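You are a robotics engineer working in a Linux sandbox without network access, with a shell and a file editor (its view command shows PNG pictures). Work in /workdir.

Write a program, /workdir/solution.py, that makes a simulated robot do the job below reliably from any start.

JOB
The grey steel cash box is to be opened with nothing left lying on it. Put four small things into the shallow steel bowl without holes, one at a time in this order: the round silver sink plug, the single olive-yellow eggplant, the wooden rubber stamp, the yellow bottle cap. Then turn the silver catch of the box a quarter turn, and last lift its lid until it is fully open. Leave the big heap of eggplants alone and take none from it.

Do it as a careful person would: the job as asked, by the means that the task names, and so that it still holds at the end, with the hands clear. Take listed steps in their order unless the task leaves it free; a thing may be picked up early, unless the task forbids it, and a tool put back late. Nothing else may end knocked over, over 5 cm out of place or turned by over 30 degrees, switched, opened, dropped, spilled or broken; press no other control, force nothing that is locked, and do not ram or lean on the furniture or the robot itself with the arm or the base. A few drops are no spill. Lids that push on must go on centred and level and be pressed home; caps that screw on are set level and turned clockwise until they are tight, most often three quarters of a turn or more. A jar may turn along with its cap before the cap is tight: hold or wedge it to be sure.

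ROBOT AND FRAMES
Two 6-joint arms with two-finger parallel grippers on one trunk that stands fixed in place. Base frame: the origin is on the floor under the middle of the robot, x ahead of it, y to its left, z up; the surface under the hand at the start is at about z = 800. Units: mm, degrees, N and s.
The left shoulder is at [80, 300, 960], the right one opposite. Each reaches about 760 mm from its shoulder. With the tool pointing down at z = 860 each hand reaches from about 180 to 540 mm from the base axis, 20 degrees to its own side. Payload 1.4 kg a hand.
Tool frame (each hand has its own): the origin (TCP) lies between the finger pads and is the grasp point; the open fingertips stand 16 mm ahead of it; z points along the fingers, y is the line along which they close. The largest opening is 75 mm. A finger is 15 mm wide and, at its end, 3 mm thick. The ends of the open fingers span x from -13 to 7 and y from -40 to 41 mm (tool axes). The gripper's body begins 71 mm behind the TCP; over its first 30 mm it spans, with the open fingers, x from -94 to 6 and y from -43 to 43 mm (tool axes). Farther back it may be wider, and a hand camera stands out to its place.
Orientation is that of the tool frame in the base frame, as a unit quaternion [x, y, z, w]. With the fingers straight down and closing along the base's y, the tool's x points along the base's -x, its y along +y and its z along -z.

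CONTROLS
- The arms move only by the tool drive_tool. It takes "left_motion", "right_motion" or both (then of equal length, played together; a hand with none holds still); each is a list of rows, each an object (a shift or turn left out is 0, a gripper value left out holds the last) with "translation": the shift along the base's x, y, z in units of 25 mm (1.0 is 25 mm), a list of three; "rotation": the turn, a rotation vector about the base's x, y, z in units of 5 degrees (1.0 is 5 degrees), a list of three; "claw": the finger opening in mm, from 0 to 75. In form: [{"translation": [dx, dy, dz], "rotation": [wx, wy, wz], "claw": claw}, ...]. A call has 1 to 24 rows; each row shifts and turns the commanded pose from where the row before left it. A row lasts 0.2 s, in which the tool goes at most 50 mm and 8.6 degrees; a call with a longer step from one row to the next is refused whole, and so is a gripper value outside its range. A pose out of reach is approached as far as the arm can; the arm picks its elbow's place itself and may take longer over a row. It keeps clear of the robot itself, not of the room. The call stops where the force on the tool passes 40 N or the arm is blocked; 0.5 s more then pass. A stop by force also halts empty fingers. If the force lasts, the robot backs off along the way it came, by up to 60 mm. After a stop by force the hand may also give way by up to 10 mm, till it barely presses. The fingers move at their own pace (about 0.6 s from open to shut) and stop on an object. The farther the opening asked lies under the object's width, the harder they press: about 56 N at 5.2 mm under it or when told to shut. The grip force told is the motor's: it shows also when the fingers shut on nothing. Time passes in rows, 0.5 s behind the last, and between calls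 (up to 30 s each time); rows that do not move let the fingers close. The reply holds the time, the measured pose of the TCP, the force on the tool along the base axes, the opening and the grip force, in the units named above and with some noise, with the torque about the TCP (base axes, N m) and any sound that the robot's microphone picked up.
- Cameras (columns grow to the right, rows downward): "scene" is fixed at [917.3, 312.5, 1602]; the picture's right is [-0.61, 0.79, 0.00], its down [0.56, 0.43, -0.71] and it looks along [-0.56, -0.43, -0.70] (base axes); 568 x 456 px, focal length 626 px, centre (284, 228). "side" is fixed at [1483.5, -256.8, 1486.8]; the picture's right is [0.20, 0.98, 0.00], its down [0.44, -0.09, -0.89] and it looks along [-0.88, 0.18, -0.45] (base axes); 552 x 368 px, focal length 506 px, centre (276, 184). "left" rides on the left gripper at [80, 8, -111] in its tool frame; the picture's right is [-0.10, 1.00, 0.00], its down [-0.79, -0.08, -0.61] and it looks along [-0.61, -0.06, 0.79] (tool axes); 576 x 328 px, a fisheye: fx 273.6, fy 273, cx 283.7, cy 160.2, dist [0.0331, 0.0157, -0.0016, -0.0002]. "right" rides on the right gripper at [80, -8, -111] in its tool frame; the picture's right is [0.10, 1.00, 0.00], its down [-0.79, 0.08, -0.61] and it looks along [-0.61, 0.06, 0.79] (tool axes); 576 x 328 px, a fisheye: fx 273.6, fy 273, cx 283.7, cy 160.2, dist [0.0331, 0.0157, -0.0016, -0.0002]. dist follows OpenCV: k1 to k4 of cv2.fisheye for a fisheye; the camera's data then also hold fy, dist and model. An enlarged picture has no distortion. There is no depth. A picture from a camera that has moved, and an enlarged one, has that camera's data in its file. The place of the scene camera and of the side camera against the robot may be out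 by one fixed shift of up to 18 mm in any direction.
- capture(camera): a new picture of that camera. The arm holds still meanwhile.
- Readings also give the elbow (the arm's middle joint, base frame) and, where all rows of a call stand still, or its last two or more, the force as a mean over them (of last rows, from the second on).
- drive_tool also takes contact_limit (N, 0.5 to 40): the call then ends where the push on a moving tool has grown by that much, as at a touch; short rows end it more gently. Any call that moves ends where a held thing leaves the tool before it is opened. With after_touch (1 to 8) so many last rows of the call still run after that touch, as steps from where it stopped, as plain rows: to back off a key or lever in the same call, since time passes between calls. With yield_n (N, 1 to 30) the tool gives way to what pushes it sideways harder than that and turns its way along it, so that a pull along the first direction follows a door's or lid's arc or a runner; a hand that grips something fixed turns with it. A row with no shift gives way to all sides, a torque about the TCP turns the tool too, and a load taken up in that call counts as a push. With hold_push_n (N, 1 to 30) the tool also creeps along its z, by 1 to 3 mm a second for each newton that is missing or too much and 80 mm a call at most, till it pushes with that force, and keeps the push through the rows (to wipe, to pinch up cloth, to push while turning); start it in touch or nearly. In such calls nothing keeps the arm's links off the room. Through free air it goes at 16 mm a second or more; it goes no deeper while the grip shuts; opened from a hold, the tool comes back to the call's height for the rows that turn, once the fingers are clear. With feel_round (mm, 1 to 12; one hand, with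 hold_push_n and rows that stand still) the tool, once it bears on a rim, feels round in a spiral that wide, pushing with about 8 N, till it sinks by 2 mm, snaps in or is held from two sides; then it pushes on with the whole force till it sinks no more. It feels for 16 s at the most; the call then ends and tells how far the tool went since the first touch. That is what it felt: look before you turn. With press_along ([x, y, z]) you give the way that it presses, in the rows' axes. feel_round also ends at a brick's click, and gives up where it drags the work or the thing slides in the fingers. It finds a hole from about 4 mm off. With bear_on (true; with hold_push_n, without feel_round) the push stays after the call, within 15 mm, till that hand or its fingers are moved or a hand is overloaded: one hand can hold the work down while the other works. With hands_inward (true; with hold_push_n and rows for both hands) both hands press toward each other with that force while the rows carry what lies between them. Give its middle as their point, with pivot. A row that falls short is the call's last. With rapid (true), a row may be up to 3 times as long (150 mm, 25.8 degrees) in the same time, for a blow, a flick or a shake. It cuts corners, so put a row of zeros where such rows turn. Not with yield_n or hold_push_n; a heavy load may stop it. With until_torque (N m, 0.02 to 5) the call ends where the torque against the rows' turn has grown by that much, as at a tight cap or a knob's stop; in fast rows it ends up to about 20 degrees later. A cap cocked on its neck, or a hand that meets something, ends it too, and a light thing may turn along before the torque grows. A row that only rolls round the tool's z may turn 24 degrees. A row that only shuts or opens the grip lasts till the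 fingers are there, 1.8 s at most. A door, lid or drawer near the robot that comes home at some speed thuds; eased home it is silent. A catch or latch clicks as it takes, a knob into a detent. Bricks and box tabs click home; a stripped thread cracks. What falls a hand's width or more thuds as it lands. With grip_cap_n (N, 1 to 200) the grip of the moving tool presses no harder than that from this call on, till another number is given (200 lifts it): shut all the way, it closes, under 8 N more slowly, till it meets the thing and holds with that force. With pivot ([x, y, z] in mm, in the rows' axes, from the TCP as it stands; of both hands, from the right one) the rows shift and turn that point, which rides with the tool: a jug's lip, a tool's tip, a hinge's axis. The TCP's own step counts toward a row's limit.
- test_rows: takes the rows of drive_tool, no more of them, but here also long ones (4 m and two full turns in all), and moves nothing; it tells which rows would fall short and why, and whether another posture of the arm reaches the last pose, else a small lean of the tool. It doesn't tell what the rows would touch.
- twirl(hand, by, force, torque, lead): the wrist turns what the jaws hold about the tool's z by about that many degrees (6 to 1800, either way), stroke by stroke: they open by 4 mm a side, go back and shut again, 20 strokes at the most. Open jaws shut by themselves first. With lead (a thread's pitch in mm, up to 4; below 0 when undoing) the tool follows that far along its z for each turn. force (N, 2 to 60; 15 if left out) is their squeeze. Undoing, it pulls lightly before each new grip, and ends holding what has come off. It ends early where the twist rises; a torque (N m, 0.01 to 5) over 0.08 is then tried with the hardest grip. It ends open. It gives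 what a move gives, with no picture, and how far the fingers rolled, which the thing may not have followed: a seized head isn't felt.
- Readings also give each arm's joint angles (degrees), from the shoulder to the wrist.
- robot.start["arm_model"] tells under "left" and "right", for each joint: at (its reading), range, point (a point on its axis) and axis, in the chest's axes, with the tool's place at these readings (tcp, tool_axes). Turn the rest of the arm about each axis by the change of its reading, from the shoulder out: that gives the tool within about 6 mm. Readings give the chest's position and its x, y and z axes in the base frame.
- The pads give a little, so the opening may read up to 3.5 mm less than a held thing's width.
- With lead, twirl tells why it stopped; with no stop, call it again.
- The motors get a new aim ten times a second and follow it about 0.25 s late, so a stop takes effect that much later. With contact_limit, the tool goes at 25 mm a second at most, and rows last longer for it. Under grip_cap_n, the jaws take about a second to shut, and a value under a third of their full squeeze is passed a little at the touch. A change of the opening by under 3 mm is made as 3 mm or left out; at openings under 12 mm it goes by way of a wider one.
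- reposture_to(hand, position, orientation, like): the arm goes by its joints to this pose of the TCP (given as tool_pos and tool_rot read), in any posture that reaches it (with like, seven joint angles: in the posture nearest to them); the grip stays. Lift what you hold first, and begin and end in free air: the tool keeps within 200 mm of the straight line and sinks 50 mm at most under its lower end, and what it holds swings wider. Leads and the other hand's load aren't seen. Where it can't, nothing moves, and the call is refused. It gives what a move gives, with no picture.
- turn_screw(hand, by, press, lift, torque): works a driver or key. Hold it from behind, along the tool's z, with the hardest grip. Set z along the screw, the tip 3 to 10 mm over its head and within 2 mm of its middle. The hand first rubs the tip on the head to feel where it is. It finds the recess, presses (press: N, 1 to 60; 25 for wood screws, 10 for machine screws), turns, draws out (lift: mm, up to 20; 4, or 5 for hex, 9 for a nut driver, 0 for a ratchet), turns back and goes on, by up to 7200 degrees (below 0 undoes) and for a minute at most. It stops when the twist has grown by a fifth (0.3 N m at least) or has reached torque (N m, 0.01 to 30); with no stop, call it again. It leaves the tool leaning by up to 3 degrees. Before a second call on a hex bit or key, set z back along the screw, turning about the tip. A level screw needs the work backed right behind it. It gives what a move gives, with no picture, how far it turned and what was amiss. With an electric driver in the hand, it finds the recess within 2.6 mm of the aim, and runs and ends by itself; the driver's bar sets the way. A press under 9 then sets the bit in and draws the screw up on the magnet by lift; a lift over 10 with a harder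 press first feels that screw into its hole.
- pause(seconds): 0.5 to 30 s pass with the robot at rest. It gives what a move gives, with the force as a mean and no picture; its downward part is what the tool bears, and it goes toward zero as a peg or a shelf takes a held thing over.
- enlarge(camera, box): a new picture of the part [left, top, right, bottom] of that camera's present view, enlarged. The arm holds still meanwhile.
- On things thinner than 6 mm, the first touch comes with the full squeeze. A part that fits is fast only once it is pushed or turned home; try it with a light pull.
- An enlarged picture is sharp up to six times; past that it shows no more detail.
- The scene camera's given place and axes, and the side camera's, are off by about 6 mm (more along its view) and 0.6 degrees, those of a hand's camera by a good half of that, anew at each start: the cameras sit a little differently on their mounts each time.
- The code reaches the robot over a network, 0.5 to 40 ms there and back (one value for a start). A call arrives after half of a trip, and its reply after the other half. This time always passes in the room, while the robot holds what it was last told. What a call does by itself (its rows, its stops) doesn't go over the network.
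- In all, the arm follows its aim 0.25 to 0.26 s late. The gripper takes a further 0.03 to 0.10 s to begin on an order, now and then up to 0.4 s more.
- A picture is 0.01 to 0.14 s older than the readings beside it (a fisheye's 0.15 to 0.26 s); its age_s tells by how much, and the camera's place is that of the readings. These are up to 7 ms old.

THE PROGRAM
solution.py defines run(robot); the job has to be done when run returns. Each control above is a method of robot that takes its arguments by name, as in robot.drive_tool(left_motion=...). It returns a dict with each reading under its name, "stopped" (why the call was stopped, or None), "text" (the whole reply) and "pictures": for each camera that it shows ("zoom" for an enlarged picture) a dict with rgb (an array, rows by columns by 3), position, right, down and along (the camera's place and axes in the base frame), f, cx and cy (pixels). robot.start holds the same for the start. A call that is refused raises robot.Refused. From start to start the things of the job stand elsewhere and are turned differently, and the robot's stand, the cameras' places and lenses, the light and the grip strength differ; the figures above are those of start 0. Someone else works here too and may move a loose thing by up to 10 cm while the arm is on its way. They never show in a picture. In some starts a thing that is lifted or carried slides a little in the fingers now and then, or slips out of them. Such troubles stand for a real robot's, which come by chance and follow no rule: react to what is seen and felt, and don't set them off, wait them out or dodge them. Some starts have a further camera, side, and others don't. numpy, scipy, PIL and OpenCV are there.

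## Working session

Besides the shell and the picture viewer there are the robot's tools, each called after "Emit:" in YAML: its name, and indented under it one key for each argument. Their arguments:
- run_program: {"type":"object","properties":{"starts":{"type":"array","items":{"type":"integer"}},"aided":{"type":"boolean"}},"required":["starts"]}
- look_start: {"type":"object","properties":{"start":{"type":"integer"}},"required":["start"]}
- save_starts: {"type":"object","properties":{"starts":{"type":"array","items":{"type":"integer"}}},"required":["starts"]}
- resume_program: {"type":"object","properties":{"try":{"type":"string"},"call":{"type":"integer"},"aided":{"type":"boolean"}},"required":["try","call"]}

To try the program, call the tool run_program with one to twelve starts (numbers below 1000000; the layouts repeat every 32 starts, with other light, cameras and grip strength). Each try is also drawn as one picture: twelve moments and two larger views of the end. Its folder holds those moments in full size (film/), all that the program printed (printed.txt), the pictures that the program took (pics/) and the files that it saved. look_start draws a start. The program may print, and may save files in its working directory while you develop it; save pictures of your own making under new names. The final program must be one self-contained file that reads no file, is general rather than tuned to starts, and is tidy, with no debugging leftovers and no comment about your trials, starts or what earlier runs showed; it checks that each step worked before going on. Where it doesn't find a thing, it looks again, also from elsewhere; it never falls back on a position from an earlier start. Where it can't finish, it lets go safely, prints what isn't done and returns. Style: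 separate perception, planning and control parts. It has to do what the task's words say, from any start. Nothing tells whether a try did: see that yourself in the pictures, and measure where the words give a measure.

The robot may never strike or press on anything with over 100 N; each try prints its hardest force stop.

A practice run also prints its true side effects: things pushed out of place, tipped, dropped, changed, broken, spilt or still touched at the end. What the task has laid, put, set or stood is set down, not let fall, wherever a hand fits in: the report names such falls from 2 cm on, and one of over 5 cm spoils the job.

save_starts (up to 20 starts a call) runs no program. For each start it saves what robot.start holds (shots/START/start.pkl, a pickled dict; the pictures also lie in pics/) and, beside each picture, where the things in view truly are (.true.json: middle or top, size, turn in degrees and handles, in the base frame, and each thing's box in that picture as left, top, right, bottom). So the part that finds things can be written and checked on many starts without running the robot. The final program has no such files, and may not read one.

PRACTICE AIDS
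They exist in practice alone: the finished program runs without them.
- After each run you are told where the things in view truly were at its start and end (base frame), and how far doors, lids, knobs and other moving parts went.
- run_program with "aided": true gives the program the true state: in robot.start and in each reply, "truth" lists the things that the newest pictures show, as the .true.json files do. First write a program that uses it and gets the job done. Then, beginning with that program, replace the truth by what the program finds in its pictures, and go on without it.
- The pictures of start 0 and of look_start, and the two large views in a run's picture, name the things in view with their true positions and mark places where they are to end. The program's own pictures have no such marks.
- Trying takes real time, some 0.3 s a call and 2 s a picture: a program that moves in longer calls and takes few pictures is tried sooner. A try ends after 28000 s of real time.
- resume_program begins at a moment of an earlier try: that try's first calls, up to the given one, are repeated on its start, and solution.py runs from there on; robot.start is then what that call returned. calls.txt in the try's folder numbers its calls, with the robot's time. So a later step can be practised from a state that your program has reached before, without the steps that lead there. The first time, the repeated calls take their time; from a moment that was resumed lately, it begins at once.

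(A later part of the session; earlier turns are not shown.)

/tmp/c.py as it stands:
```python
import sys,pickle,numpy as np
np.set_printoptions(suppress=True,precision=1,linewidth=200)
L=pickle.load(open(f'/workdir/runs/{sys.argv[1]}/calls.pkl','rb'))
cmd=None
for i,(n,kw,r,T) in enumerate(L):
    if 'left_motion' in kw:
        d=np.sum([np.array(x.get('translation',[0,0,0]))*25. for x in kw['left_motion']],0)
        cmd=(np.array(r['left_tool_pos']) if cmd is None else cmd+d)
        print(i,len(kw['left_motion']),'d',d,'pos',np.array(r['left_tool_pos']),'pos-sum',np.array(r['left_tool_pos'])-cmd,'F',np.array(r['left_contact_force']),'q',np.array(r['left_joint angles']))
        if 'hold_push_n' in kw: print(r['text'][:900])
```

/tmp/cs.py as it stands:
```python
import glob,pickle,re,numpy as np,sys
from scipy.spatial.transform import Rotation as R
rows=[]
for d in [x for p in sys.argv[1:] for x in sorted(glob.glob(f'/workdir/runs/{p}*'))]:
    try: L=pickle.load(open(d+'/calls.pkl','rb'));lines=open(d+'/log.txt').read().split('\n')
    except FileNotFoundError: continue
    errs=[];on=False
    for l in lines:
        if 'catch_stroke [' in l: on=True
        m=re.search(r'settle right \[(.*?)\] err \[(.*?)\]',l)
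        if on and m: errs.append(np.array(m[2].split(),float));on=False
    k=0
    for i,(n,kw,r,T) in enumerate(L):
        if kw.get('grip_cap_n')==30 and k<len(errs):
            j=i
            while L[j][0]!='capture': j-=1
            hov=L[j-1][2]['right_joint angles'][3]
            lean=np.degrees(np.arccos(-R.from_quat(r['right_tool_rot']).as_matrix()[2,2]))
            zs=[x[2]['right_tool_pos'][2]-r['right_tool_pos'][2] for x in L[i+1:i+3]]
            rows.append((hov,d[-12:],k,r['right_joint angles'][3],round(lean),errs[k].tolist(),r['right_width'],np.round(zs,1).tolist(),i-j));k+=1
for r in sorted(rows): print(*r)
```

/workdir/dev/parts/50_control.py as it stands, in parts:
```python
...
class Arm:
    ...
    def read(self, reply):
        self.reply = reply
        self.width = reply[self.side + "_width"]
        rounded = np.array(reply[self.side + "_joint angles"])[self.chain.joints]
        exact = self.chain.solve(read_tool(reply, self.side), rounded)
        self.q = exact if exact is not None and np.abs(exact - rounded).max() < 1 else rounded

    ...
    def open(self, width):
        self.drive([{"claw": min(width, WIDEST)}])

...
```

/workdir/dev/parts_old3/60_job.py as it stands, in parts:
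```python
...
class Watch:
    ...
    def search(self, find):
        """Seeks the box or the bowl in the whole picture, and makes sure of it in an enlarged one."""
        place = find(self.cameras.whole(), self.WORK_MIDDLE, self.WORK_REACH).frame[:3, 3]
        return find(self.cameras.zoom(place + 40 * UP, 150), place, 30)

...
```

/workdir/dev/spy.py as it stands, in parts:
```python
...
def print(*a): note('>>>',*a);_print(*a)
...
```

```bash
cd /workdir; python /tmp/c.py 028_start3060 | tail -14 | cut -c1-220; python /tmp/cs.py 028 | cut -c1-160; grep -n -B12 -A22 "Trouble" runs/028_start3063/log.txt | cut -c1-190
```

```text
right_tool_rot: [0.381, 0.925, -0.001, -0.006]
right_contact_force: [-0.8, 0.8, -0.3]
right_mean force: [0.23, -0.04, -0.48]
right_moment: [-0.02, 0.0, 0.06]
right_width: 75.1
right_grip_force: 0.2
right_joint angles: [-45.5, 14.8, 0.0, 88.7, 77.1, 90.4, -0.7]
right_elbow: [121.2, -362.0, 1215.1]
left joints allow a turn about the tool's z of: [120.0, -120.0]
chest position: [-0.4, -0.2, 960.1]
chest axes: [[1.0, 0.0, 0.0004], [0.0, 1.0, 0.0], [-0.0004, 0.0, 1.0]]
155 9 d [ 0.  0. 45.] pos [401.8 111.9 888.8] pos-sum [ -0.3   0.1 -40.4] F [-3.5  1.6 -0.7] q [ 27.6  21.2   0.  100.   40.4  86.7  -1.6]
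156 9 d [ 0.   0.  37.7] pos [400.8 112.6 918.1] pos-sum [ -1.3   0.8 -48.7] F [-0.5 -1.  -1.4] q [27.6 20.4  0.  94.  48.4 86.7 -1.6]
158 21 d [-132.2  398.7   60.7] pos [272.1 508.9 981.9] pos-sum [  2.2  -1.6 -45.7] F [-0.7 -1.  -1.8] q [-44.4  14.9   0.   87.2  77.5  90.5   0.4]
41.8 28_start3065 1 52.4 5 [0.5, -0.4, -1.3] 4.0 [0.3, 0.2] 5
42.3 28_start3066 0 59.6 13 [0.9, 0.1, 0.5] 4.4 [-1.8, -2.5] 5
43.1 28_start3061 1 53.6 5 [-0.4, -0.9, -0.4] 4.0 [-0.4, 1.2] 5
43.3 28_start3062 0 50.4 19 [-0.0, 1.3, -0.6] 5.1 [0.4, 1.2] 8
43.8 28_start3071 0 50.4 4 [-0.5, 1.0, 1.6] 3.8 [0.0, -0.3] 8
43.9 28_start3060 0 52.0 5 [0.2, -0.6, 0.5] 3.7 [1.4, 1.4] 5
46.8 28_start3071 1 55.4 1 [-0.4, 0.3, -2.0] 3.8 [0.6, 0.7] 7
47.4 28_start3064 0 55.1 23 [1.0, -0.9, 0.4] 4.4 [2.0, 4.7] 6
47.7 28_start3062 1 56.4 16 [0.6, -0.3, 0.3] 5.1 [-0.1, 2.3] 4
48.0 28_start3066 1 55.8 6 [0.2, -0.5, -0.5] 4.8 [0.4, 0.4] 4
48.3 28_start3063 1 56.7 24 [0.9, -0.2, 0.9] 4.8 [2.3, 5.2] 5
48.9 28_start3069 0 55.4 7 [0.1, -0.8, -0.8] 3.9 [2.6, 3.3] 6
49.2 28_start3060 1 57.9 1 [-0.9, -0.6, -0.9] 3.7 [0.1, 0.0] 4
49.5 28_start3063 0 57.0 25 [4.3, 1.2, 8.9] 3.6 [1.4, 1.6] 8
49.8 28_start3070 0 55.9 22 [-0.4, -0.8, -0.1] 4.5 [0.7, 2.6] 8
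51.6 28_start3068 0 58.4 7 [0.1, 0.0, -0.2] 4.1 [0.8, 2.3] 5
52.2 28_start3065 0 56.6 13 [-0.4, 0.1, -0.7] 4.0 [0.5, 1.1] 7
52.4 28_start3061 0 59.0 14 [-0.8, 0.4, -0.2] 4.0 [0.2, 1.3] 8
52.6 28_start3069 1 59.5 3 [-0.2, -0.4, 0.6] 3.9 [-0.3, -0.1] 4
53.0 28_start3070 1 60.3 18 [-1.1, -0.5, -0.8] 6.0 [-0.3, 0.5] 7
53.1 28_start3068 1 61.6 4 [-0.7, -0.3, 0.7] 3.8 [-0.6, -0.4] 4
53.5 28_start3064 1 59.3 18 [0.3, -0.2, -1.8] 5.6 [-0.4, -1.0] 7
55.3 28_start3063 2 60.5 20 [0.5, 0.4, 1.1] 5.5 [-0.7, 0.7] 5
65.3 28_start3067 0 72.0 5 [0.8, -0.8, -1.5] 9.7 [5.0, 6.6] 8
83.6 28_start3067 1 83.5 4 [5.4, 1.8, -5.0] 9.7 [-0.7, 1.3] 7
158-    sight_box v28 [408.3 138.4 948.9] sd[23.8 23.4  9.6  3.6  3.7  4.3] => [ 4.7  3.2  5.2 -4.1 -1.4  2.6] 107/138
159-    sight_box v29 [390.4 106.9 952.8] sd[1.5 1.6 1.2 0.5 0.5 0.5] => [ 0.5  0.6 -1.8 -0.6  0.1 -0. ] 97/138
160-    sight_box v30 [458.4 164.  915.4] sd[1.2 1.7 1.1 0.4 0.4 0.4] => [-1.3 -1.5  0.8  0.2  0.  -0.4] 89/137
161-    open left 20.2 [457.6 162.8 915.2] F [-3.3  0.5  1.1]
162-    settle left [460.1 162.7 896.6] err [-0.7 -0.1 -0.6] F [ 1.9  0.1 -0.5]
163-    sight_box v31 [511.2 -15.4 920.9] sd[1.1 1.1 0.9 0.3 0.3 0.3] => [-0.2  0.8  1.5  0.2 -0.2 -0.1] 132/156
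164-    find_catch_angle v31 [497.9  86.3 800. ] => (-0.61, 0.89)
165-[135 t251] catch_stroke [507.7 -18.8 917.3]
166-    open right 24.7 [506.4 -21.4 914. ] F [4.7 3.7 0.9]
167-    settle right [507.8 -18.8 892.3] err [4.3 1.2 8.9] F [ 1.9  2.5 -0.5]
168-    grip right 3.6 28.4 [511.3 -17.3 901.2]
169-      [stopped] 143 stopped in row 8 (right hand): the held thing left the tool; the commanded pose is now the measured one
170:>>> Trouble: the right arm stopped short: stopped in row 8 (right hand): the held thing left the tool; the commanded pose is now the measured one.
171-[147 t276] give_back right
172-    open right 16.1 [509.2 -13.5 902.8] F [0.4 1.  0.5]
173-[149 t279] give_back left
174-    open left 36.2 [460.1 162.4 931. ] F [ 0.   0.  -1.6]
175-[151 t282] survey
176-    fit_box v32 [497.9  86.3 800. ] => [498.4  86.1 800. ] yaw -120.2 up 1.00 s 0.86
177-    fit_bowl v33 [ 615.  -174.7  800. ] => [ 615.2 -174.3  801.7] yaw -0.0 up 1.00 s 0.80
178-    fit_thing v33 plug [ 601.  -152.4  801.3] => [ 600.8 -152.8  801.3] yaw -11.8 up 1.00 s 0.84
179-    fit_thing v33 eggplant [ 649.6 -159.5  797.5] => [ 649.4 -160.   797.5] yaw -29.5 up 1.00 s 0.57
180-    fit_thing v33 stamp [ 628.6 -212.3  797.8] => [ 628.3 -212.8  797.8] yaw 14.4 up 1.00 s 0.63
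181-    fit_thing v33 cap [ 569.6 -209.2  801.4] => [ 569.5 -209.3  801.4] yaw -29.5 up 1.00 s 0.69
182-[156 t293] turn_catch
183-[156 t293] calibrate right
184-    open right 74.6 [ 270.  -495.3  969.9] F [ 1.5 -1.6  0.5]
185-[157 t295] calibrate left
186-    open left 74.9 [274.6 520.2 978.3] F [1.5 1.1 0.2]
187-    sight_box v34 [465.1 161.8 916.7] sd[1.  1.1 1.  0.4 0.4 0.4] => [-0.2  0.  -1.5 -0.  -0.4  0.6] 90/125
188-    open left 19.7 [465.6 161.9 913.7] F [-0.6  0.6 -0.8]
189-    settle left [460.4 162.5 896.6] err [0.5 0.1 0.3] F [ 3.5 -1.8 -0.7]
190-    sight_box v35 [513.3 -13.  925.2] sd[1.  1.  0.9 0.3 0.3 0.3] => [-0.3 -0.3  0.   0.1 -0.1 -0.1] 132/156
191-    find_catch_angle v35 [498.4  86.1 800. ] => (-0.15, 0.90)
192-[170 t320] catch_stroke [508.3 -19.  917.3]
```

```bash
cd /workdir; grep -n -B10 -A26 "Trouble" runs/028_start3071/log.txt | cut -c1-190;  echo; grep -n -B10 -A16 "Trouble" runs/028_start3065/log.txt | cut -c1-190
```

```text
26-    sight_box v12 [452.  -22.5 943. ] sd[1.5 2.2 1.4 0.4 0.4 0.4] => [ 0.4  1.7 -0.1 -0.   0.   0.1] 69/107
27-    fit_thing v12 stamp [520.4  48.8 867. ] (4, 4, 1.50) => [520.2  48.5 866.7] yaw 61.1 up 1.00 s 0.64
28-    fit_thing v12 cap [407.5  43.1 867. ] (4, 4, 1.50) => [407.3  42.3 866.9] yaw 0.7 up 1.00 s 0.68
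29-    fit_thing v12 eggplant [451.5  95.5 867. ] (4, 4, 1.50) => [451.3  94.5 868.1] yaw 0.2 up 1.00 s 0.84
30-    fit_thing v12 plug [462.9 -20.6 867. ] (4, 4, 1.50) => [463.  -21.5 865.3] yaw -0.9 up 1.00 s 0.92
31-    <= check_things [-0.8 -1.3 -0.4]
32-    open right 45.1 [452.7 -21.2 943. ] F [ 0.1 -0.7  0.7]
33-    settle right [459. -23. 895.] err [-1.1 -0.1 -2.1] F [-2.5 -1.6 -0.3]
34-    grip right 19.5 16.2 [458.6 -20.9 892.2]
35-      [stopped] 30 stopped in row 6 (right hand): the held thing left the tool; the commanded pose is now the measured one
36:>>> Trouble: the right arm stopped short: stopped in row 6 (right hand): the held thing left the tool; the commanded pose is now the measured one.
37-[31 t46] give_back right
38-    open right 16.0 [460.5 -20.3 921.7] F [ 0.2 -0.4 -0.2]
39-[34 t50] survey
40-    fit_box v13 [455.3  26.7 800. ] => [455.3  26.6 800. ] yaw -119.9 up 1.00 s 0.80
41-    fit_bowl v14 [ 499.4 -234.2  800. ] => [ 499.8 -233.2  801.2] yaw -0.0 up 1.00 s 0.87
42-    fit_thing v13 stamp [520.4  48.8 867. ] => [520.2  48.5 867. ] yaw 61.4 up 1.00 s 0.67
43-    fit_thing v14 stamp [520.4  48.8 867. ] => [520.5  50.2 867. ] yaw 62.0 up 1.00 s 0.73
44-    fit_thing v13 cap [407.5  43.1 867. ] => [407.6  43.3 867. ] yaw 0.1 up 1.00 s 0.83
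45-    fit_thing v13 eggplant [451.5  95.5 867. ] => [452.7  97.5 867. ] yaw -1.8 up 1.00 s 0.70
46-[38 t56] seek plug False
47-[39 t56] places_to_seek v15 [460.5 -20.2 921.7]
48-    <= places_to_seek [[ 460.  -18.  877.]
49- [ 460.  102.  877.]
50- [ 460. -138.  810.]
51- [ 340.  -18.  810.]
52- [ 580.   42.  810.]
53- [ 400. -258.  810.]
54- [ 580. -294.  810.]]
55-    find_thing v16 plug . [460.5 -20.2 921.7] 130 . => [464.3 -19.7 867. ] yaw -1.6 up 1.00 s 0.80
56-    <= seek True
57-[40 t56] put_in_bowl plug
58-[40 t56] calibrate right
59-    open right 74.9 [ 285.7 -519.8  971.7] F [-0.3 -0.7 -0.6]
60-[41 t58] grasp plug [ 499.8 -233.2  800. ]
61-    <= grasp [461.2 -20.8 895.4] lean 15 cost 20
62-[41 t58] pick right plug [461.2 -20.8 895.4] lean 15 cost 20

21-    sight_box v11 [389.1  -7.8 949. ] sd[1.6 1.4 1.2 0.5 0.5 0.4] => [-1.5  1.6  0.2  0.1  0.   0.3] 118/143
22-[21 t28] grasp plug [ 555.9 -163.9  800. ]
23-    <= grasp [447.9  40.5 895.1] lean 20 cost 24
24-[21 t28] pick right plug [447.9  40.5 895.1] lean 20 cost 24
25-      [truth] plug [447.  32. 880.] -> [420.  45. 880.] tilt 0
26-[22 t32] check_things right plug
27-    sight_box v12 [447.5  34.  948.2] sd[1.1 1.7 1.1 0.4 0.4 0.4] => [-0.5  0.6 -0.2 -0.  -0.   0. ] 97/112
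28-    fit_thing v12 stamp [508.  114.1 867. ] (4, 4, 1.50) => [507.7 111.4 867.6] yaw 59.2 up 1.00 s 0.68
29-    fit_thing v12 cap [395.4 108.3 867. ] (4, 4, 1.50) => [395.1 108.9 866.5] yaw 1.5 up 1.00 s 0.62
30-    fit_thing v12 plug [450.   43.7 867. ] (4, 4, 1.50) => [445.5  39.  866.7] yaw -0.3 up 1.00 s 0.28
31:>>> Trouble: the plug is not seen where it was.
32-[24 t33] give_back right
33-    open right 75.0 [447.   34.5 948. ] F [-2.6 -1.5 -0.4]
34-[26 t36] survey
35-    fit_box v13 [443.2  91.7 800. ] => [443.2  91.6 800. ] yaw -120.6 up 1.00 s 0.89
36-    fit_bowl v14 [ 555.9 -163.9  800. ] => [ 555.7 -163.8  800.8] yaw -0.0 up 1.00 s 0.89
37-    fit_thing v13 stamp [508.  114.1 867. ] => [509.5 113.2 867. ] yaw 59.5 up 1.00 s 0.74
38-    fit_thing v13 cap [395.4 108.3 867. ] => [395.5 108.4 867. ] yaw 0.6 up 1.00 s 0.85
39-    fit_thing v13 eggplant [440.3 160.1 867. ] => [439.9 160.4 867. ] yaw 1.5 up 1.00 s 0.79
40-    fit_thing v13 plug [450.   43.7 867. ] => [454.3  38.1 867. ] yaw 1.4 up 1.00 s 0.25
41-[30 t42] seek plug False
42-[31 t42] places_to_seek v15 [450.   43.7 867. ]
43-    <= places_to_seek [[ 448.   42.  877.]
44- [ 448.  162.  877.]
45- [ 328.   42.  810.]
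46- [ 484.  -78.  810.]
47- [ 568.   90.  810.]
```

```bash
cd /workdir; python dev/calls.py 028_start3063 132 146 | cut -c1-240; cat dev/calls.py; sed -n 192,225p runs/028_start3063/log.txt | cut -c1-200
```

```text
132 drive r 2 [0. 0. 0.] pos [501.   -9.1 930.3] F [-4.8 -4.7 -2. ] M [0.04, 0.02, -0.03] w 74.9 q [ 35.8  47.8   0.   49.5  58.1  92.6 -18.4] 
133 drive r 3 [0. 0. 0.] pos [501.   -9.  930.3] F [-6.  -4.2 -2. ] M [0.05, 0.01, -0.02] w 74.9 q [ 35.8  47.8   0.   49.5  58.1  92.6 -18.4] 
134 capture
135 drive r 4 [-3.8 -9.1 -1.1] pos [494.3 -16.7 915.1] F [ 5.3  3.9 -0.1] M [-0.04, 0.03, 0.02] w 74.9 q [ 35.5  47.8   0.   52.5  57.7  92.7 -17.9] 
136 drive r 1 [0. 0. 0.] pos [496.7 -15.9 921.6] F [4.7 3.7 0.9] M [-0.01, 0.01, -0.09] w 24.7 q [ 35.4  47.2   0.   52.2  57.5  92.8 -17.6] 
137 drive r 7 [ 1.5  7.4 -6. ] pos [498.7 -11.6 914.5] F [6.3 3.  0.9] M [-0.04, 0.04, -0.04] w 24.7 q [ 35.7  47.3   0.   53.9  54.9  93.  -17.8] 
138 drive r 8 [  1.4  -4.  -14.4] pos [498.1 -14.  897.1] F [ 4.9  4.8 -0.1] M [-0.08, 0.03, -0.06] w 24.7 q [ 35.4  46.9   0.   58.4  51.   92.5 -18.2] 
139 drive r 4 [0.3 0.2 3.5] pos [497.4 -14.4 898. ] F [ 0.4 -0.5 -2.1] M [0.05, -0.03, -0.08] w 24.7 q [ 35.5  46.9   0.   58.3  51.3  92.6 -18.2] 
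140 drive r 7 [3.2 2.3 5.3] pos [501.9 -11.8 908. ] F [-1.4 -1.2 -1.6] M [0.03, -0.05, -0.05] w 24.7 q [ 35.5  46.5   0.   57.   51.5  92.6 -18.5] 
141 drive r 4 [ 0.5 -0.8  4.7] pos [502.4 -11.9 909.3] F [ 1.9  2.5 -0.5] M [0.02, -0.02, -0.05] w 24.7 q [ 35.4  46.5   0.   56.9  51.6  92.6 -18.8] 
142 drive r 3 [0. 0. 0.] pos [501.7 -11.6 909.4] F [6.1 5.2 0.8] M [-0.05, 0.06, 0.06] w 3.6 q [ 35.4  46.4   0.   57.   51.6  92.2 -19.1] 
143 drive r 24 [ -7.8  -2.8 -11.8] pos [498.9  -8.2 910.8] F [-0.6 -0.6 -0.1] M [0.05, -0.03, 0.02] w 0.0 q [ 37.   44.8   0.   59.9  49.9  92.8 -31. ] stopped in row 8 (right hand): the held thing left the tool; the commanded pose is now t
144 drive l 9 [ 0.  0. 45.] pos [455.9 159.  884.9] F [-4.6  2.4 -0.5] M [0.0, -0.05, -0.03] w 20.2 q [21.1 27.6  0.  91.6 42.2 93.5 -1.1] 
145 drive l 9 [ 0.   0.  39.5] pos [454.  159.5 912.1] F [ 0.6 -0.3 -3. ] M [-0.03, -0.05, -0.01] w 20.2 q [21.1 27.5  0.  85.3 50.4 93.5 -1.1] 
import sys,pickle,numpy as np
np.set_printoptions(suppress=True,precision=1,linewidth=200)
L=pickle.load(open(f'/workdir/runs/{sys.argv[1]}/calls.pkl','rb'))
for i in range(int(sys.argv[2]),int(sys.argv[3])):
    n,kw,r,T=L[i]
    if 't' not in r: print(i,n);continue
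    side='left' if 'left_motion' in kw else 'right';rows=kw.get(side+'_motion',[])
    d=np.sum([np.array(x.get('translation',[0,0,0]))*25. for x in rows],0) if rows else 0
    print(i,n[:5],side[0],len(rows),d,'pos',np.array(r[side+'_tool_pos']),'F',np.array(r[side+'_contact_force']),'M',r[side+'_moment'],'w',r[side+'_width'],'q',np.array(r[side+'_joint angles']),r['stopped'] or '')
[170 t320] catch_stroke [508.3 -19.  917.3]
    open right 23.5 [502.  -23.3 906.1] F [ 1.3  0.9 -0.8]
    settle right [508.3 -19.  892.3] err [ 0.9 -0.2  0.9] F [-4.5 -2.9 -0.1]
    grip right 4.8 28.5 [509.6 -19.6 892.5]
      [truth] cash box catch [508. -18. 873.] -> [501. -18. 873.] tilt None
      [truth] cash box catch [501. -18. 873.] -> [497. -21. 873.] tilt None
    open right 25.4 [506.  -19.9 894.8] F [-0.1  1.1  0. ]
    open right 74.9 [506.7 -20.3 924.2] F [ 2.9  2.8 -0.7]
    sight_box v36 [507.5 -19.5 920.9] sd[0.9 0.9 0.9 0.3 0.3 0.3] => [-1.3  2.2  0.5 -0.1 -0.1  0.3] 126/154
    find_catch_angle v36 [498.4  86.1 800. ] => (90.11, 0.83)
    <= catch_stroke False
[184 t352] catch_stroke [508.3 -19.  917.3]
    sight_box v37 [500.2 -18.  911.9] sd[1.9 1.8 1.  0.3 0.3 0.3] => [ 1.6 -0.5  0.2 -0.3  0.1  0.2] 56/87
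    open right 24.0 [501.9 -18.5 912. ] F [ 1.5  1.  -0.1]
    settle right [502.3 -16.1 891.9] err [0.5 0.4 1.1] F [6.  2.7 0.4]
    grip right 5.5 27.1 [501.5 -16.9 892.3]
    open right 25.9 [500.9 -15.9 893.3] F [-4.9 -3.5 -1.7]
    open right 74.6 [501.1 -14.6 928.4] F [-5.7 -3.4 -1.2]
    sight_box v38 [507.6 -19.5 911.2] sd[0.9 0.9 0.9 0.3 0.3 0.3] => [-0.7 -0.6 -0.3  0.2 -0.1 -0.4] 128/153
    find_catch_angle v38 [498.4  86.1 800. ] => (90.15, 0.82)
    <= catch_stroke True
[203 t388] survey
    fit_box v39 [498.4  86.1 800. ] => [499.2  86.  800. ] yaw -120.1 up 1.00 s 0.87
    fit_bowl v40 [ 615.2 -174.3  800. ] => [ 615.  -174.7  801. ] yaw -0.0 up 1.00 s 0.79
    fit_thing v40 plug [ 600.6 -153.2  801.3] => [ 600.7 -152.8  801.3] yaw -11.0 up 1.00 s 0.82
    fit_thing v40 eggplant [ 649.2 -160.4  797.5] => [ 648.3 -162.5  797.5] yaw -30.2 up 1.00 s 0.58
    fit_thing v40 stamp [ 628.1 -213.2  797.8] => [ 628.4 -212.8  797.8] yaw 14.5 up 1.00 s 0.65
    fit_thing v40 cap [ 569.3 -209.8  801.4] => [ 569.5 -209.3  801.4] yaw -30.8 up 1.00 s 0.70
[208 t399] open_lid
[208 t399] calibrate right
    open right 74.6 [ 273.9 -498.3  973.7] F [ 2.1 -2.6  1. ]
    sight_box v41 [429.4 -23.4 893.9] sd[2.7 1.8 2.  0.3 0.4 0.3] => [ 3.4  0.   2.2 -0.5  0.2  0.3] 63/107
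    settle right [455.   15.9 891.5] err [ 0.3 -0.9 -6.5] F [-1.4 -1.4  1.1]
      [truth] cash box lid [490.  77. 865.] -> [513. 118. 935.] tilt None
```

```bash
cd /workdir; cat dev/parts/20_models.py; sed -n 1,400p dev/parts/10_geometry.py
```

```text
# ======================================================================================
# Models of the things, each in a frame at the middle of its foot.
# ======================================================================================

TABLE_Z = 800.0

# The cash box: x points from the hinge to the front, where the tab and the catch are.
BOX_HALF = np.array([75.0, 100.0])
BOX_HEIGHT = 67.0
TAB_END, TAB_HALF = 93.0, 25.0
HINGE = np.array([-77.0, 0.0, 63.0])
LID_OPEN = 100.0
CATCH_PIVOT = np.array([84.0, 63.0, 69.0])
WING_LOW, WING_HIGH = np.array([-15.0, -1.8, 3.0]), np.array([7.0, 1.8, 16.0])
TONGUE_LOW, TONGUE_HIGH = np.array([-29.0, -5.0, 0.0]), np.array([7.0, 5.0, 3.0])
CATCH_OPEN = 90.0

BOX_PARTS = [cuboid(np.r_[-BOX_HALF, 0], np.r_[BOX_HALF, HINGE[2]])]
LID_PARTS = [cuboid(np.r_[-BOX_HALF, HINGE[2]], np.r_[BOX_HALF, BOX_HEIGHT]),
             cuboid((BOX_HALF[0] - 2, -TAB_HALF, HINGE[2]), (TAB_END, TAB_HALF, BOX_HEIGHT))]
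CATCH_PARTS = [cuboid(WING_LOW, WING_HIGH), cuboid(TONGUE_LOW, TONGUE_HIGH)]

# The bowl: the height of its inner side over the distance from its middle.
BOWL_PROFILE = np.array([[0, 3.7], [58, 3.7], [65, 5], [71, 8], [78, 14.5], [97.5, 43]], float)
BOWL_RADIUS, BOWL_HEIGHT = BOWL_PROFILE[-1]
BOWL_PART = np.vstack([ring(radius, height, 36) for radius, height in BOWL_PROFILE[1:]])


def revolved(*profile):
    return np.vstack([ring(radius, height, 20) for radius, height in profile])


def ball(radius, height):
    angles = np.radians(np.arange(-75, 76, 25))
    return revolved(*zip(radius * np.cos(angles), height + radius * np.sin(angles)))


def block(half, bottom, top, bevel):
    low, high = np.r_[np.negative(half), bottom], np.r_[half, top]
    return np.vstack([cuboid(low + inset, high - inset) for inset in bevel * (1 - np.eye(3))])


@dataclass
class Hold:
    """Where a thing is held: the height on its axis, its width there, and how far past the TCP."""
    height: float
    width: float
    depth: float


@dataclass
class Shape:
    """A small thing: convex parts, colour, least score to count as seen, grip force (N), holds."""
    parts: list
    colour: tuple
    sure: float
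    force: float
    hold: Hold
    lying_hold: Hold = None
    tilts: tuple = ()
    yaws: tuple = (0,)
    stalks: tuple = ()

    def __post_init__(self):
        solids = [*self.parts, *self.stalks]
        self.points = np.vstack(solids)
        self.hulls = [np.unique(ConvexHull(solid).equations.round(2), axis=0) for solid in solids]

    @property
    def clear(self):
        """The score from which there is no need to look further."""
        return self.sure + 0.12

    @property
    def faint(self):
        """The score that is enough where the thing is known to be."""
        return 0.65 * self.sure

    def distance(self, points):
        return np.min([(points @ planes[:, :3].T + planes[:, 3]).max(1) for planes in self.hulls], 0)

    def hold_for(self, frame):
        return self.lying_hold if self.lying_hold and frame[2, 2] < 0.5 else self.hold

    def rests(self):
        """The poses in which it may rest over the origin: the upright ones, and those for each tilt."""
        yield [standing((0, 0, 0), yaw) for yaw in self.yaws]
        for axes in map(turn, self.tilts):
            points = self.points @ axes.T
            lying = pose(-np.r_[points[:, :2].mean(0), points[:, 2].min()], axes)
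            yield [standing((0, 0, 0), yaw) @ lying for yaw in range(0, 360, 15)]


# A colour is the range of log(red / green), of log(green / blue) and of the log of the
# brightness, all taken against the table's colour.
ANY_COLOUR = ((-9, 9), (-9, 9), (-9, 9))
BOX_COLOUR = ((-0.05, 0.08), (-0.1, 0.03), (-0.65, -0.2))
SHAPES = {
    "plug": Shape(
        parts=[revolved((20, 0), (34, 5), (34, 6), (27, 8.5), (7, 10)), revolved((5.5, 10), (5.5, 18)),
               revolved((8, 17), (9.5, 19), (9.5, 24), (6, 27))],
        colour=((-0.9, 0.15), (-0.15, 0.25), (-1.3, 1)), sure=0.55, force=20.0, hold=Hold(22.0, 19.0, 7.0),
        lying_hold=Hold(5.5, 68.0, 3.0), tilts=((20, 0, 0), (45, 0, 0), (138, 0, 0), (110, 0, 0))),
    "eggplant": Shape(
        parts=[ball(15.5, 16.5)], stalks=(revolved((2, 33), (2, 56)),),
        colour=((-0.18, 0.38), (0.3, 1.2), (-1.9, -0.25)), sure=0.36, force=6.0, hold=Hold(16.5, 31.0, 4.0)),
    "stamp": Shape(
        parts=[block((31, 14.5), 2, 19, 2), revolved((9, 19), (7, 34)), revolved((7, 34), (14, 55)), ball(15.5, 62)],
        colour=((0.08, 0.45), (0.2, 0.52), (-1.3, 0.05)), sure=0.42, force=18.0, hold=Hold(62.0, 31.0, 1.0),
        lying_hold=Hold(36.0, 19.0, 6.0), tilts=((90, 0, 0), (0, 110, 0), (72, 0, 0), (108, 0, 0)),
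        yaws=tuple(range(0, 180, 15))),
    "cap": Shape(
        parts=[revolved((15.5, 0), (15.5, 12.5), (14.5, 13.5))],
        colour=((0.05, 0.4), (0.5, 1.6), (-0.6, 0.5)), sure=0.3, force=7.0, hold=Hold(7.5, 31.0, 11.0),
        tilts=((40, 0, 0),)),
}
ORDER = list(SHAPES)


@dataclass
class Scene:
    """What is known of the room, in the base frame."""
    box: np.ndarray = None
    bowl: np.ndarray = None
    things: dict = field(default_factory=dict)
    catch_angle: float = 0.0
    lid_angle: float = 0.0

    def lid(self, angle=None):
        """The box's frame, swung with the lid about the hinge."""
        angle = self.lid_angle if angle is None else angle
        return self.box @ turned_about(np.eye(4), HINGE, [0, -angle, 0])

    def catch(self, angle=None):
        return self.box @ standing(CATCH_PIVOT, self.catch_angle if angle is None else angle)

    def from_bowl(self, points):
        return np.linalg.norm(np.asarray(points)[..., :2] - self.bowl[:2], axis=-1)

    def in_bowl(self, points):
        return self.from_bowl(points) < BOWL_RADIUS

    def floor(self, points):
        """The height of what lies under each point."""
        on_box = (np.abs(carry(inverse(self.box), points)[..., :2]) < BOX_HALF).all(-1)
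        return TABLE_Z + np.where(on_box, BOX_HEIGHT, np.interp(self.from_bowl(points), *BOWL_PROFILE.T, right=0))

    def bowl_holds(self, name):
        return name in self.things and self.in_bowl(carry(self.things[name], SHAPES[name].points.mean(0)))

    def move_bowl(self, place):
        """Gives the bowl a new place, and shifts what is in it along."""
        place = np.r_[place[:2], TABLE_Z]
        for name in list(filter(self.bowl_holds, self.things)):
            self.things[name] = shifted(self.things[name], place - self.bowl)
        self.bowl = place


# The hand, in the tool frame. A finger's y is counted outward from its pad.
FINGER_PARTS = [
    np.array([(7, 0, 15.5), (7, 3, 15.5), (-13, 0, 14), (-13, 3, 14),
              (7, 0, -12), (7, 7.3, -12), (-30, 0, -12), (-30, 3, -12)], float),
    np.array([(7, 0, -12), (7, 7.3, -12), (-30, 0, -12), (-30, 3, -12),
              (7, 0, -71), (7, 26, -55), (7, 26, -71), (-68, 0, -71), (-68, 12, -71)], float),
]
CAMERA_PLACE = np.array([80.0, -8.0, -111.0])
KNUCKLES = np.vstack([spaced((7, -60, -57), (7, 60, -57), 10), spaced((7, -55, -100), (7, 55, -100), 10)])
FINGERTIP = 15.5
WIDEST = 75.0


def finger_parts(opening):
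    return [(part + [0, opening / 2, 0]) * [1, side, 1] for side in (-1, 1) for part in FINGER_PARTS]


def hand_points(opening):
    """Points all over the fingers, the gripper's body and its camera."""
    points = []
    for part in finger_parts(opening):
        points += [part] + [spaced(a, b, 14) for a, b in itertools.combinations(part, 2)]
    points.append(np.array(list(itertools.product(np.linspace(-94, 6, 6), np.linspace(-43, 43, 5), (-71, -101)))))
    points += [ring(32, z, 8) + [-44, 0, 0] for z in (-125, -150, -175)]
    points += [CAMERA_PLACE + cuboid((-14, -14, -18), (20, 14, 8)), spaced(CAMERA_PLACE, (-15, 0, -150), 20)]
    return np.unique((np.vstack(points) / 1.5).round() * 1.5, axis=0)


# ======================================================================================
# Kinematics: the arm as it reads, and the correction to where its hand truly is.
# ======================================================================================

class Chain:
    """Forward and inverse kinematics of one arm."""

    ELBOW, LEAST_BEND = 2, 34.0     # With a straighter elbow the soft arm swings to and fro.

    def __init__(self, model, chest):
        self.joints = [i for i, (low, high) in enumerate(model["range"]) if high > low]
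        self.home = np.array(model["at"])[self.joints]
        self.range = np.array(model["range"])[self.joints]
        self.stops = self.range + [1.5, -1.5]
        self.range[self.ELBOW, 0] = self.LEAST_BEND
        self.points = np.array(model["point"])[self.joints] + chest
        self.axes = unit(np.array(model["axis"])[self.joints])
        axes = Rotation.from_matrix(np.array(model["tool_axes"]).T).as_matrix()
        self.tool = pose(np.array(model["tcp"]) + chest, axes)

    def links(self, q):
        """The tool's pose, and a point on each joint's axis and its direction."""
        frame, points, axes = np.eye(4), [], []
        for point, axis, swing in zip(self.points, self.axes, turn(self.axes * (q - self.home)[:, None])):
            points.append(carry(frame, point))
            axes.append(frame[:3, :3] @ axis)
            frame = frame @ pose(point - swing @ point, swing)
        return frame @ self.tool, np.array(points), np.array(axes)

    def forward(self, q):
        return self.links(q)[0]

    def jacobian(self, q):
        """The tool's pose, and its shift (mm) and turn (degrees) for one degree of each joint."""
        tool, points, axes = self.links(q)
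        return tool, np.vstack([np.radians(np.cross(axes, tool[:3, 3] - points)).T, axes.T])

    def solve(self, goal, seed):
        """Joint angles for a pose, whatever the joints' ranges; None if it is out of reach."""
        q, weight = np.array(seed, float), np.array([1, 1, 1, 3, 3, 3.0])
        for _ in range(25):
            tool, jacobian = self.jacobian(q)
            error = np.r_[goal[:3, 3] - tool[:3, 3], turn_between(tool, goal)] * weight
            if np.abs(error).max() < 0.05:
                return q
            jacobian = jacobian * weight[:, None]
            step = np.linalg.solve(jacobian.T @ jacobian + 0.01 * np.eye(6), jacobian.T @ error)
            q += step * min(1.0, 25 / np.abs(step).max())
        return None

    def margin(self, q):
        return min((q - self.range[:, 0]).min(), (self.range[:, 1] - q).min())


class Calibration:
    """Where the hand truly is for given joint readings.

    A Kalman filter learns an offset for each joint, a shift of the arm's foot and one of
    the tool from every sight of the box; what the last sight leaves over is kept as well.
    """

    PRIOR = np.array([1.5, 1.0, 1.0, 3.5, 3.5, 4.0, 18, 18, 5, 2, 2, 2])
    PLAY = np.array([0.8, 0.8, 0.8, 0.3, 0.3, 0.3])

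    def __init__(self, chain):
        self.chain = chain
        self.forget()

    def forget(self):
        self.sights = 0
        self.state = np.zeros(12)
        self.covariance = np.diag(self.PRIOR ** 2)
        self.rest = np.zeros(6)

    def hand(self, q):
        tool = shifted(self.chain.forward(q + self.state[:6]) @ pose(self.state[9:]), self.state[6:9])
        return shifted(turned_about(tool, tool[:3, 3], self.rest[3:]), self.rest[:3])

    def solve(self, goal, seed):
        goal = shifted(turned_about(goal, goal[:3, 3], -self.rest[3:]), -self.rest[:3] - self.state[6:9])
        q = self.chain.solve(goal @ pose(-self.state[9:]), seed + self.state[:6])
        return None if q is None else q - self.state[:6]

    def slopes(self, q):
        tool, jacobian = self.chain.jacobian(q + self.state[:6])
        return np.hstack([jacobian, np.eye(6)[:, :3], np.vstack([tool[:3, :3], np.zeros((3, 3))])])

    def doubt(self, q):
        """The covariance of the hand's pose (shift, then turn about the TCP)."""
        slopes = self.slopes(q)
        return slopes @ self.covariance @ slopes.T + np.diag(self.PLAY ** 2)

    def learn(self, q, seen, information):
        """Takes in a sight of the hand's pose, given with the inverse of its covariance."""
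        self.rest = np.zeros(6)
        hand, slopes = self.hand(q), self.slopes(q)
        error = np.r_[seen[:3, 3] - hand[:3, 3], turn_between(hand, seen)]
        weight = np.linalg.solve(np.eye(6) + information @ self.doubt(q), information)
        gain = self.covariance @ slopes.T @ weight
        self.state += gain @ error
        self.covariance -= gain @ slopes @ self.covariance
        self.rest = self.PLAY ** 2 * (weight @ error)
        self.sights += 1
"""Clears the cash box into the bowl, turns its catch and opens its lid.

Perception fits the outlines of known shapes to the pictures: a fixed camera tells where things
are, and each hand's camera, by the box that it sees, where that hand truly is. Planning picks
poses and ways that keep clear of the scene. Control drives the soft arms through them, and
surveys the table before each step, so that what was moved or has slipped is found again.
"""

import collections
import contextlib
import copy
import functools
import itertools
from dataclasses import dataclass, field

import cv2
import numpy as np
from scipy.spatial import ConvexHull
from scipy.spatial.transform import Rotation

# ======================================================================================
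# Geometry. Lengths are in mm and angles in degrees; a pose is a 4 x 4 matrix.
# ======================================================================================

UP = np.array([0.0, 0.0, 1.0])


def unit(v):
    v = np.asarray(v, float)
    return v / np.maximum(np.linalg.norm(v, axis=-1, keepdims=True), 1e-9)


def heading(yaw):
    return np.array([np.cos(np.radians(yaw)), np.sin(np.radians(yaw)), 0.0])


def bearing(v):
    return np.degrees(np.arctan2(v[1], v[0]))


def wrap(angle, period=360.0):
    return (angle + period / 2) % period - period / 2


def turn(rotvec):
    return Rotation.from_rotvec(rotvec, degrees=True).as_matrix()


def turn_between(start, end):
    """The rotation vector, in the base axes, that takes one pose's axes to the other's."""
    return Rotation.from_matrix(end[:3, :3] @ start[:3, :3].T).as_rotvec(degrees=True)


def pose(position=(0, 0, 0), axes=np.eye(3)):
    result = np.eye(4)
    result[:3, :3], result[:3, 3] = axes, position
    return result


def standing(position, yaw=0.0):
    return pose(position, turn(yaw * UP))


def upright(frame):
    return frame[2, 2] > 0.98


def inverse(frame):
    return pose(-frame[:3, 3] @ frame[:3, :3], frame[:3, :3].T)


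def carry(frame, points):
    return np.asarray(points, float) @ frame[:3, :3].T + frame[:3, 3]


def shifted(frame, shift):
    return pose(frame[:3, 3] + shift, frame[:3, :3])


def turned_about(frame, point, rotvec):
    axes = turn(rotvec)
    return pose(point - axes @ point, axes) @ frame


def blend(start, end, share):
    return pose(start[:3, 3] + share * (end[:3, 3] - start[:3, 3]),
                turn(share * turn_between(start, end)) @ start[:3, :3])


def tool_axes(yaw, lean, roll=0.0):
    """Fingers down, then leaned toward the heading `yaw`, then rolled about themselves."""
    return Rotation.from_euler("ZYZ", [yaw, 180 - lean, roll], degrees=True).as_matrix()


def spaced(start, end, step):
    """Points about `step` apart on a line, its two ends left out."""
    start, end = np.asarray(start, float), np.asarray(end, float)
    count = max(1, int(round(np.linalg.norm(end - start) / step)))
    return start + (np.arange(count)[:, None] + 0.5) / count * (end - start)


def ring(radius, height, count):
    angles = np.arange(count) * 2 * np.pi / count
    return np.stack([radius * np.cos(angles), radius * np.sin(angles), np.full(count, float(height))], 1)


def cuboid(low, high):
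    return np.array(list(itertools.product(*zip(low, high))), float)


def placed(frame, parts):
    return [carry(frame, part) for part in parts]


def read_tool(reply, side):
    return pose(reply[side + "_tool_pos"], Rotation.from_quat(reply[side + "_tool_rot"]).as_matrix())


class Trouble(Exception):
    """A step did not go as planned."""
```

```bash
cd /workdir; grep -n -A40 "turn_catch" runs/028_start3067/log.txt | cut -c1-190 | head -60; cat > /tmp/se.py <<'E'
import glob,re,sys,numpy as np,collections
S=collections.defaultdict(list)
for d in [x for p in sys.argv[1:] for x in sorted(glob.glob(f'/workdir/runs/{p}*'))]:
    try: lines=open(d+'/log.txt').read().split('\n')
    except FileNotFoundError: continue
    ph=None
    for l in lines:
        m=re.match(r'\[\d+ t\d+\] (pick|set_down|turn_catch|catch_stroke|open_lid)( right (\w+))?',l)
        if m: ph=m[1]+(' '+m[3] if m[1]=='pick' and m[3] else '')
        m=re.search(r'settle (\w+) \[(.*?)\] err \[(.*?)\]',l)
        if m: S[ph].append((np.array(m[3].split(),float),d[-14:]))
for k,v in S.items():
    e=np.array([a for a,_ in v]);n=np.linalg.norm(e,axis=1)
    print(k,len(v),'rms',e.std(0).round(1),'>4:',[(b,a.tolist()) for a,b in v if np.linalg.norm(a)>4])
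E
python /tmp/se.py 01[5-9] 02[2-8]
```

```text
159:[111 t213] turn_catch
160-[111 t213] calibrate right
161-    open right 75.0 [ 258.3 -501.3  977.5] F [ 1.6 -0.9  0. ]
162-[112 t214] calibrate left
163-    sight_box v28 [300.1 107.3 948.8] sd[23.4 23.   8.8  3.6  3.7  4.3] => [-12.6   5.9  -0.8   0.3   1.    2.7] 91/123
164-    sight_box v29 [278.9  76.5 952.5] sd[1.5 1.7 1.3 0.6 0.5 0.5] => [-0.3 -0.2 -0.3  0.3  0.  -0. ] 100/134
165-    sight_box v30 [342.7 109.8 916.4] sd[1.2 1.7 1.1 0.4 0.4 0.4] => [-0.8 -1.6  0.9  0.  -0.2 -0.1] 98/137
166-    open left 19.6 [342.  108.5 916.7] F [ 0.1 -0.9  1.3]
167-    settle left [340.5 108.8 896.6] err [-0.6  0.6  0. ] F [-0.5  0.1  1.8]
168-    sight_box v31 [394.1 -67.1 916.9] sd[1.1 1.1 1.  0.4 0.4 0.3] => [ 0.5  1.8  0.9  0.4 -0.1 -0.2] 91/128
169-    find_catch_angle v31 [378.6  31.5 800. ] => (-0.77, 0.91)
170-[128 t243] catch_stroke [392.4 -71.8 915. ]
171-    open right 23.9 [390.8 -73.3 911.6] F [1.4 1.4 0. ]
172-    settle right [392.4 -71.8 890. ] err [ 0.8 -0.8 -1.5] F [3.1 2.7 1.1]
173-    grip right 9.7 31.1 [394.1 -73.  888.8]
174-      [truth] cash box catch [407. -68. 873.] -> [401. -68. 873.] tilt None
175-      [truth] cash box catch [401. -68. 873.] -> [398. -70. 873.] tilt None
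176-    open right 25.8 [393.6 -72.5 891.4] F [ 3.7  2.4 -0.2]
177-    open right 74.5 [392.4 -75.2 928.9] F [-2.7 -1.7 -1.9]
178-    sight_box v32 [389.9 -76.3 912.9] sd[1.  1.  0.9 0.3 0.3 0.3] => [-0.8  2.7  0.1  0.  -0.3  0.4] 100/126
179-    find_catch_angle v32 [378.6  31.5 800. ] => (80.43, 0.81)
180-    <= catch_stroke False
181-[145 t280] catch_stroke [392.4 -71.8 915. ]
182-    sight_box v33 [378.3 -66.6 910.3] sd[2.2 1.9 0.9 0.3 0.3 0.3] => [ 0.5 -1.6 -0.8 -0.6 -0.1  0.1] 40/58
183-    open right 23.7 [378.7 -68.1 909.8] F [ 2.1  1.5 -1.6]
184-    settle right [386.5 -68.2 890. ] err [ 5.4  1.8 -5. ] F [ 0.7  0.5 -1.6]
185-    grip right 9.7 33.3 [389.4 -67.6 886.1]
186-    open right 25.5 [387.7 -67.8 888.1] F [-4.2 -2.6 -1. ]
187-    open right 75.0 [392.2 -61.1 913.8] F [ 2.1  0.9 -2. ]
188-    sight_box v34 [399.1 -66.9 918.8] sd[0.9 0.9 0.9 0.3 0.3 0.3] => [ 0.5 -0.   0.6  0.4 -0.3 -0.4] 99/134
189-    find_catch_angle v34 [378.6  31.5 800. ] => (86.13, 0.74)
190-    <= catch_stroke True
191-[165 t326] survey
192-    fit_box v35 [378.6  31.5 800. ] => [379.2  31.  800. ] yaw -119.6 up 1.00 s 0.67
193-    fit_bowl v36 [ 514.9 -226.4  800. ] => [ 514.8 -226.3  800.7] yaw -0.0 up 1.00 s 0.85
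194-    fit_thing v36 plug [ 502.3 -201.5  803.4] => [ 502.4 -201.5  803.4] yaw -22.0 up 1.00 s 0.73
195-    fit_thing v36 eggplant [ 558.9 -211.2  800.6] => [ 559.  -211.3  800.6] yaw -33.1 up 1.00 s 0.75
196-    fit_thing v36 stamp [ 531.6 -259.6  801.1] => [ 531.9 -259.4  801.1] yaw 30.2 up 1.00 s 0.72
197-    fit_thing v36 cap [ 474.7 -257.   806.4] => [ 474.8 -256.4  806.4] yaw -44.3 up 1.00 s 0.51
198-[170 t338] open_lid
199-[170 t338] calibrate right
pick plug 68 rms [0.9 0.9 1.7] >4: [('uns/015_start5', [3.9, 4.5, 5.7]), ('s/017_start205', [-0.7, 0.9, 8.5])]
pick eggplant 55 rms [0.8 0.7 0.7] >4: []
set_down 188 rms [1.  0.6 1.2] >4: [('s/016_start145', [4.3, -0.5, 1.7]), ('s/018_start206', [-3.9, -0.0, -5.2]), ('/019_start1021', [4.5, 0.8, 6.8]), ('/022_start2033', [-3.8, -0.5, -5.1]), ('/027_start2033', [-2.7, -0.5, -3.9]), ('/028_start3063', [-3.1, -0.8, -3.7])]
pick stamp 51 rms [1.2 1.  2.5] >4: [('s/016_start135', [-2.6, -1.3, -3.8]), ('s/016_start151', [2.9, 1.1, 3.2]), ('s/018_start201', [0.7, -0.8, 4.1]), ('s/018_start206', [-1.8, -1.6, -10.3]), ('/019_start1016', [-1.1, 0.7, -3.8]), ('/019_start1020', [-2.5, -1.0, -5.0]), ('/019_start1023', [-3.2, 0.5, -6.2]), ('/028_start3060', [-2.2, -1.1, -3.3]), ('/028_start3061', [-2.8, -3.1, -5.7]), ('/028_start3065', [-2.2, -3.3, -5.5])]
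pick cap 50 rms [1.4 1.7 0.9] >4: [('s/018_start201', [-3.6, -4.1, 2.5]), ('s/018_start201', [-5.9, -8.2, 2.6]), ('s/018_start203', [4.1, -3.2, 5.7])]
turn_catch 48 rms [0.6 0.6 0.8] >4: []
catch_stroke 89 rms [1.1 0.6 1.5] >4: [('/019_start1024', [-3.4, -0.2, -3.2]), ('/028_start3063', [4.3, 1.2, 8.9]), ('/028_start3067', [5.4, 1.8, -5.0])]
open_lid 46 rms [0.6 0.6 1.2] >4: [('/028_start3063', [0.3, -0.9, -6.5])]
```

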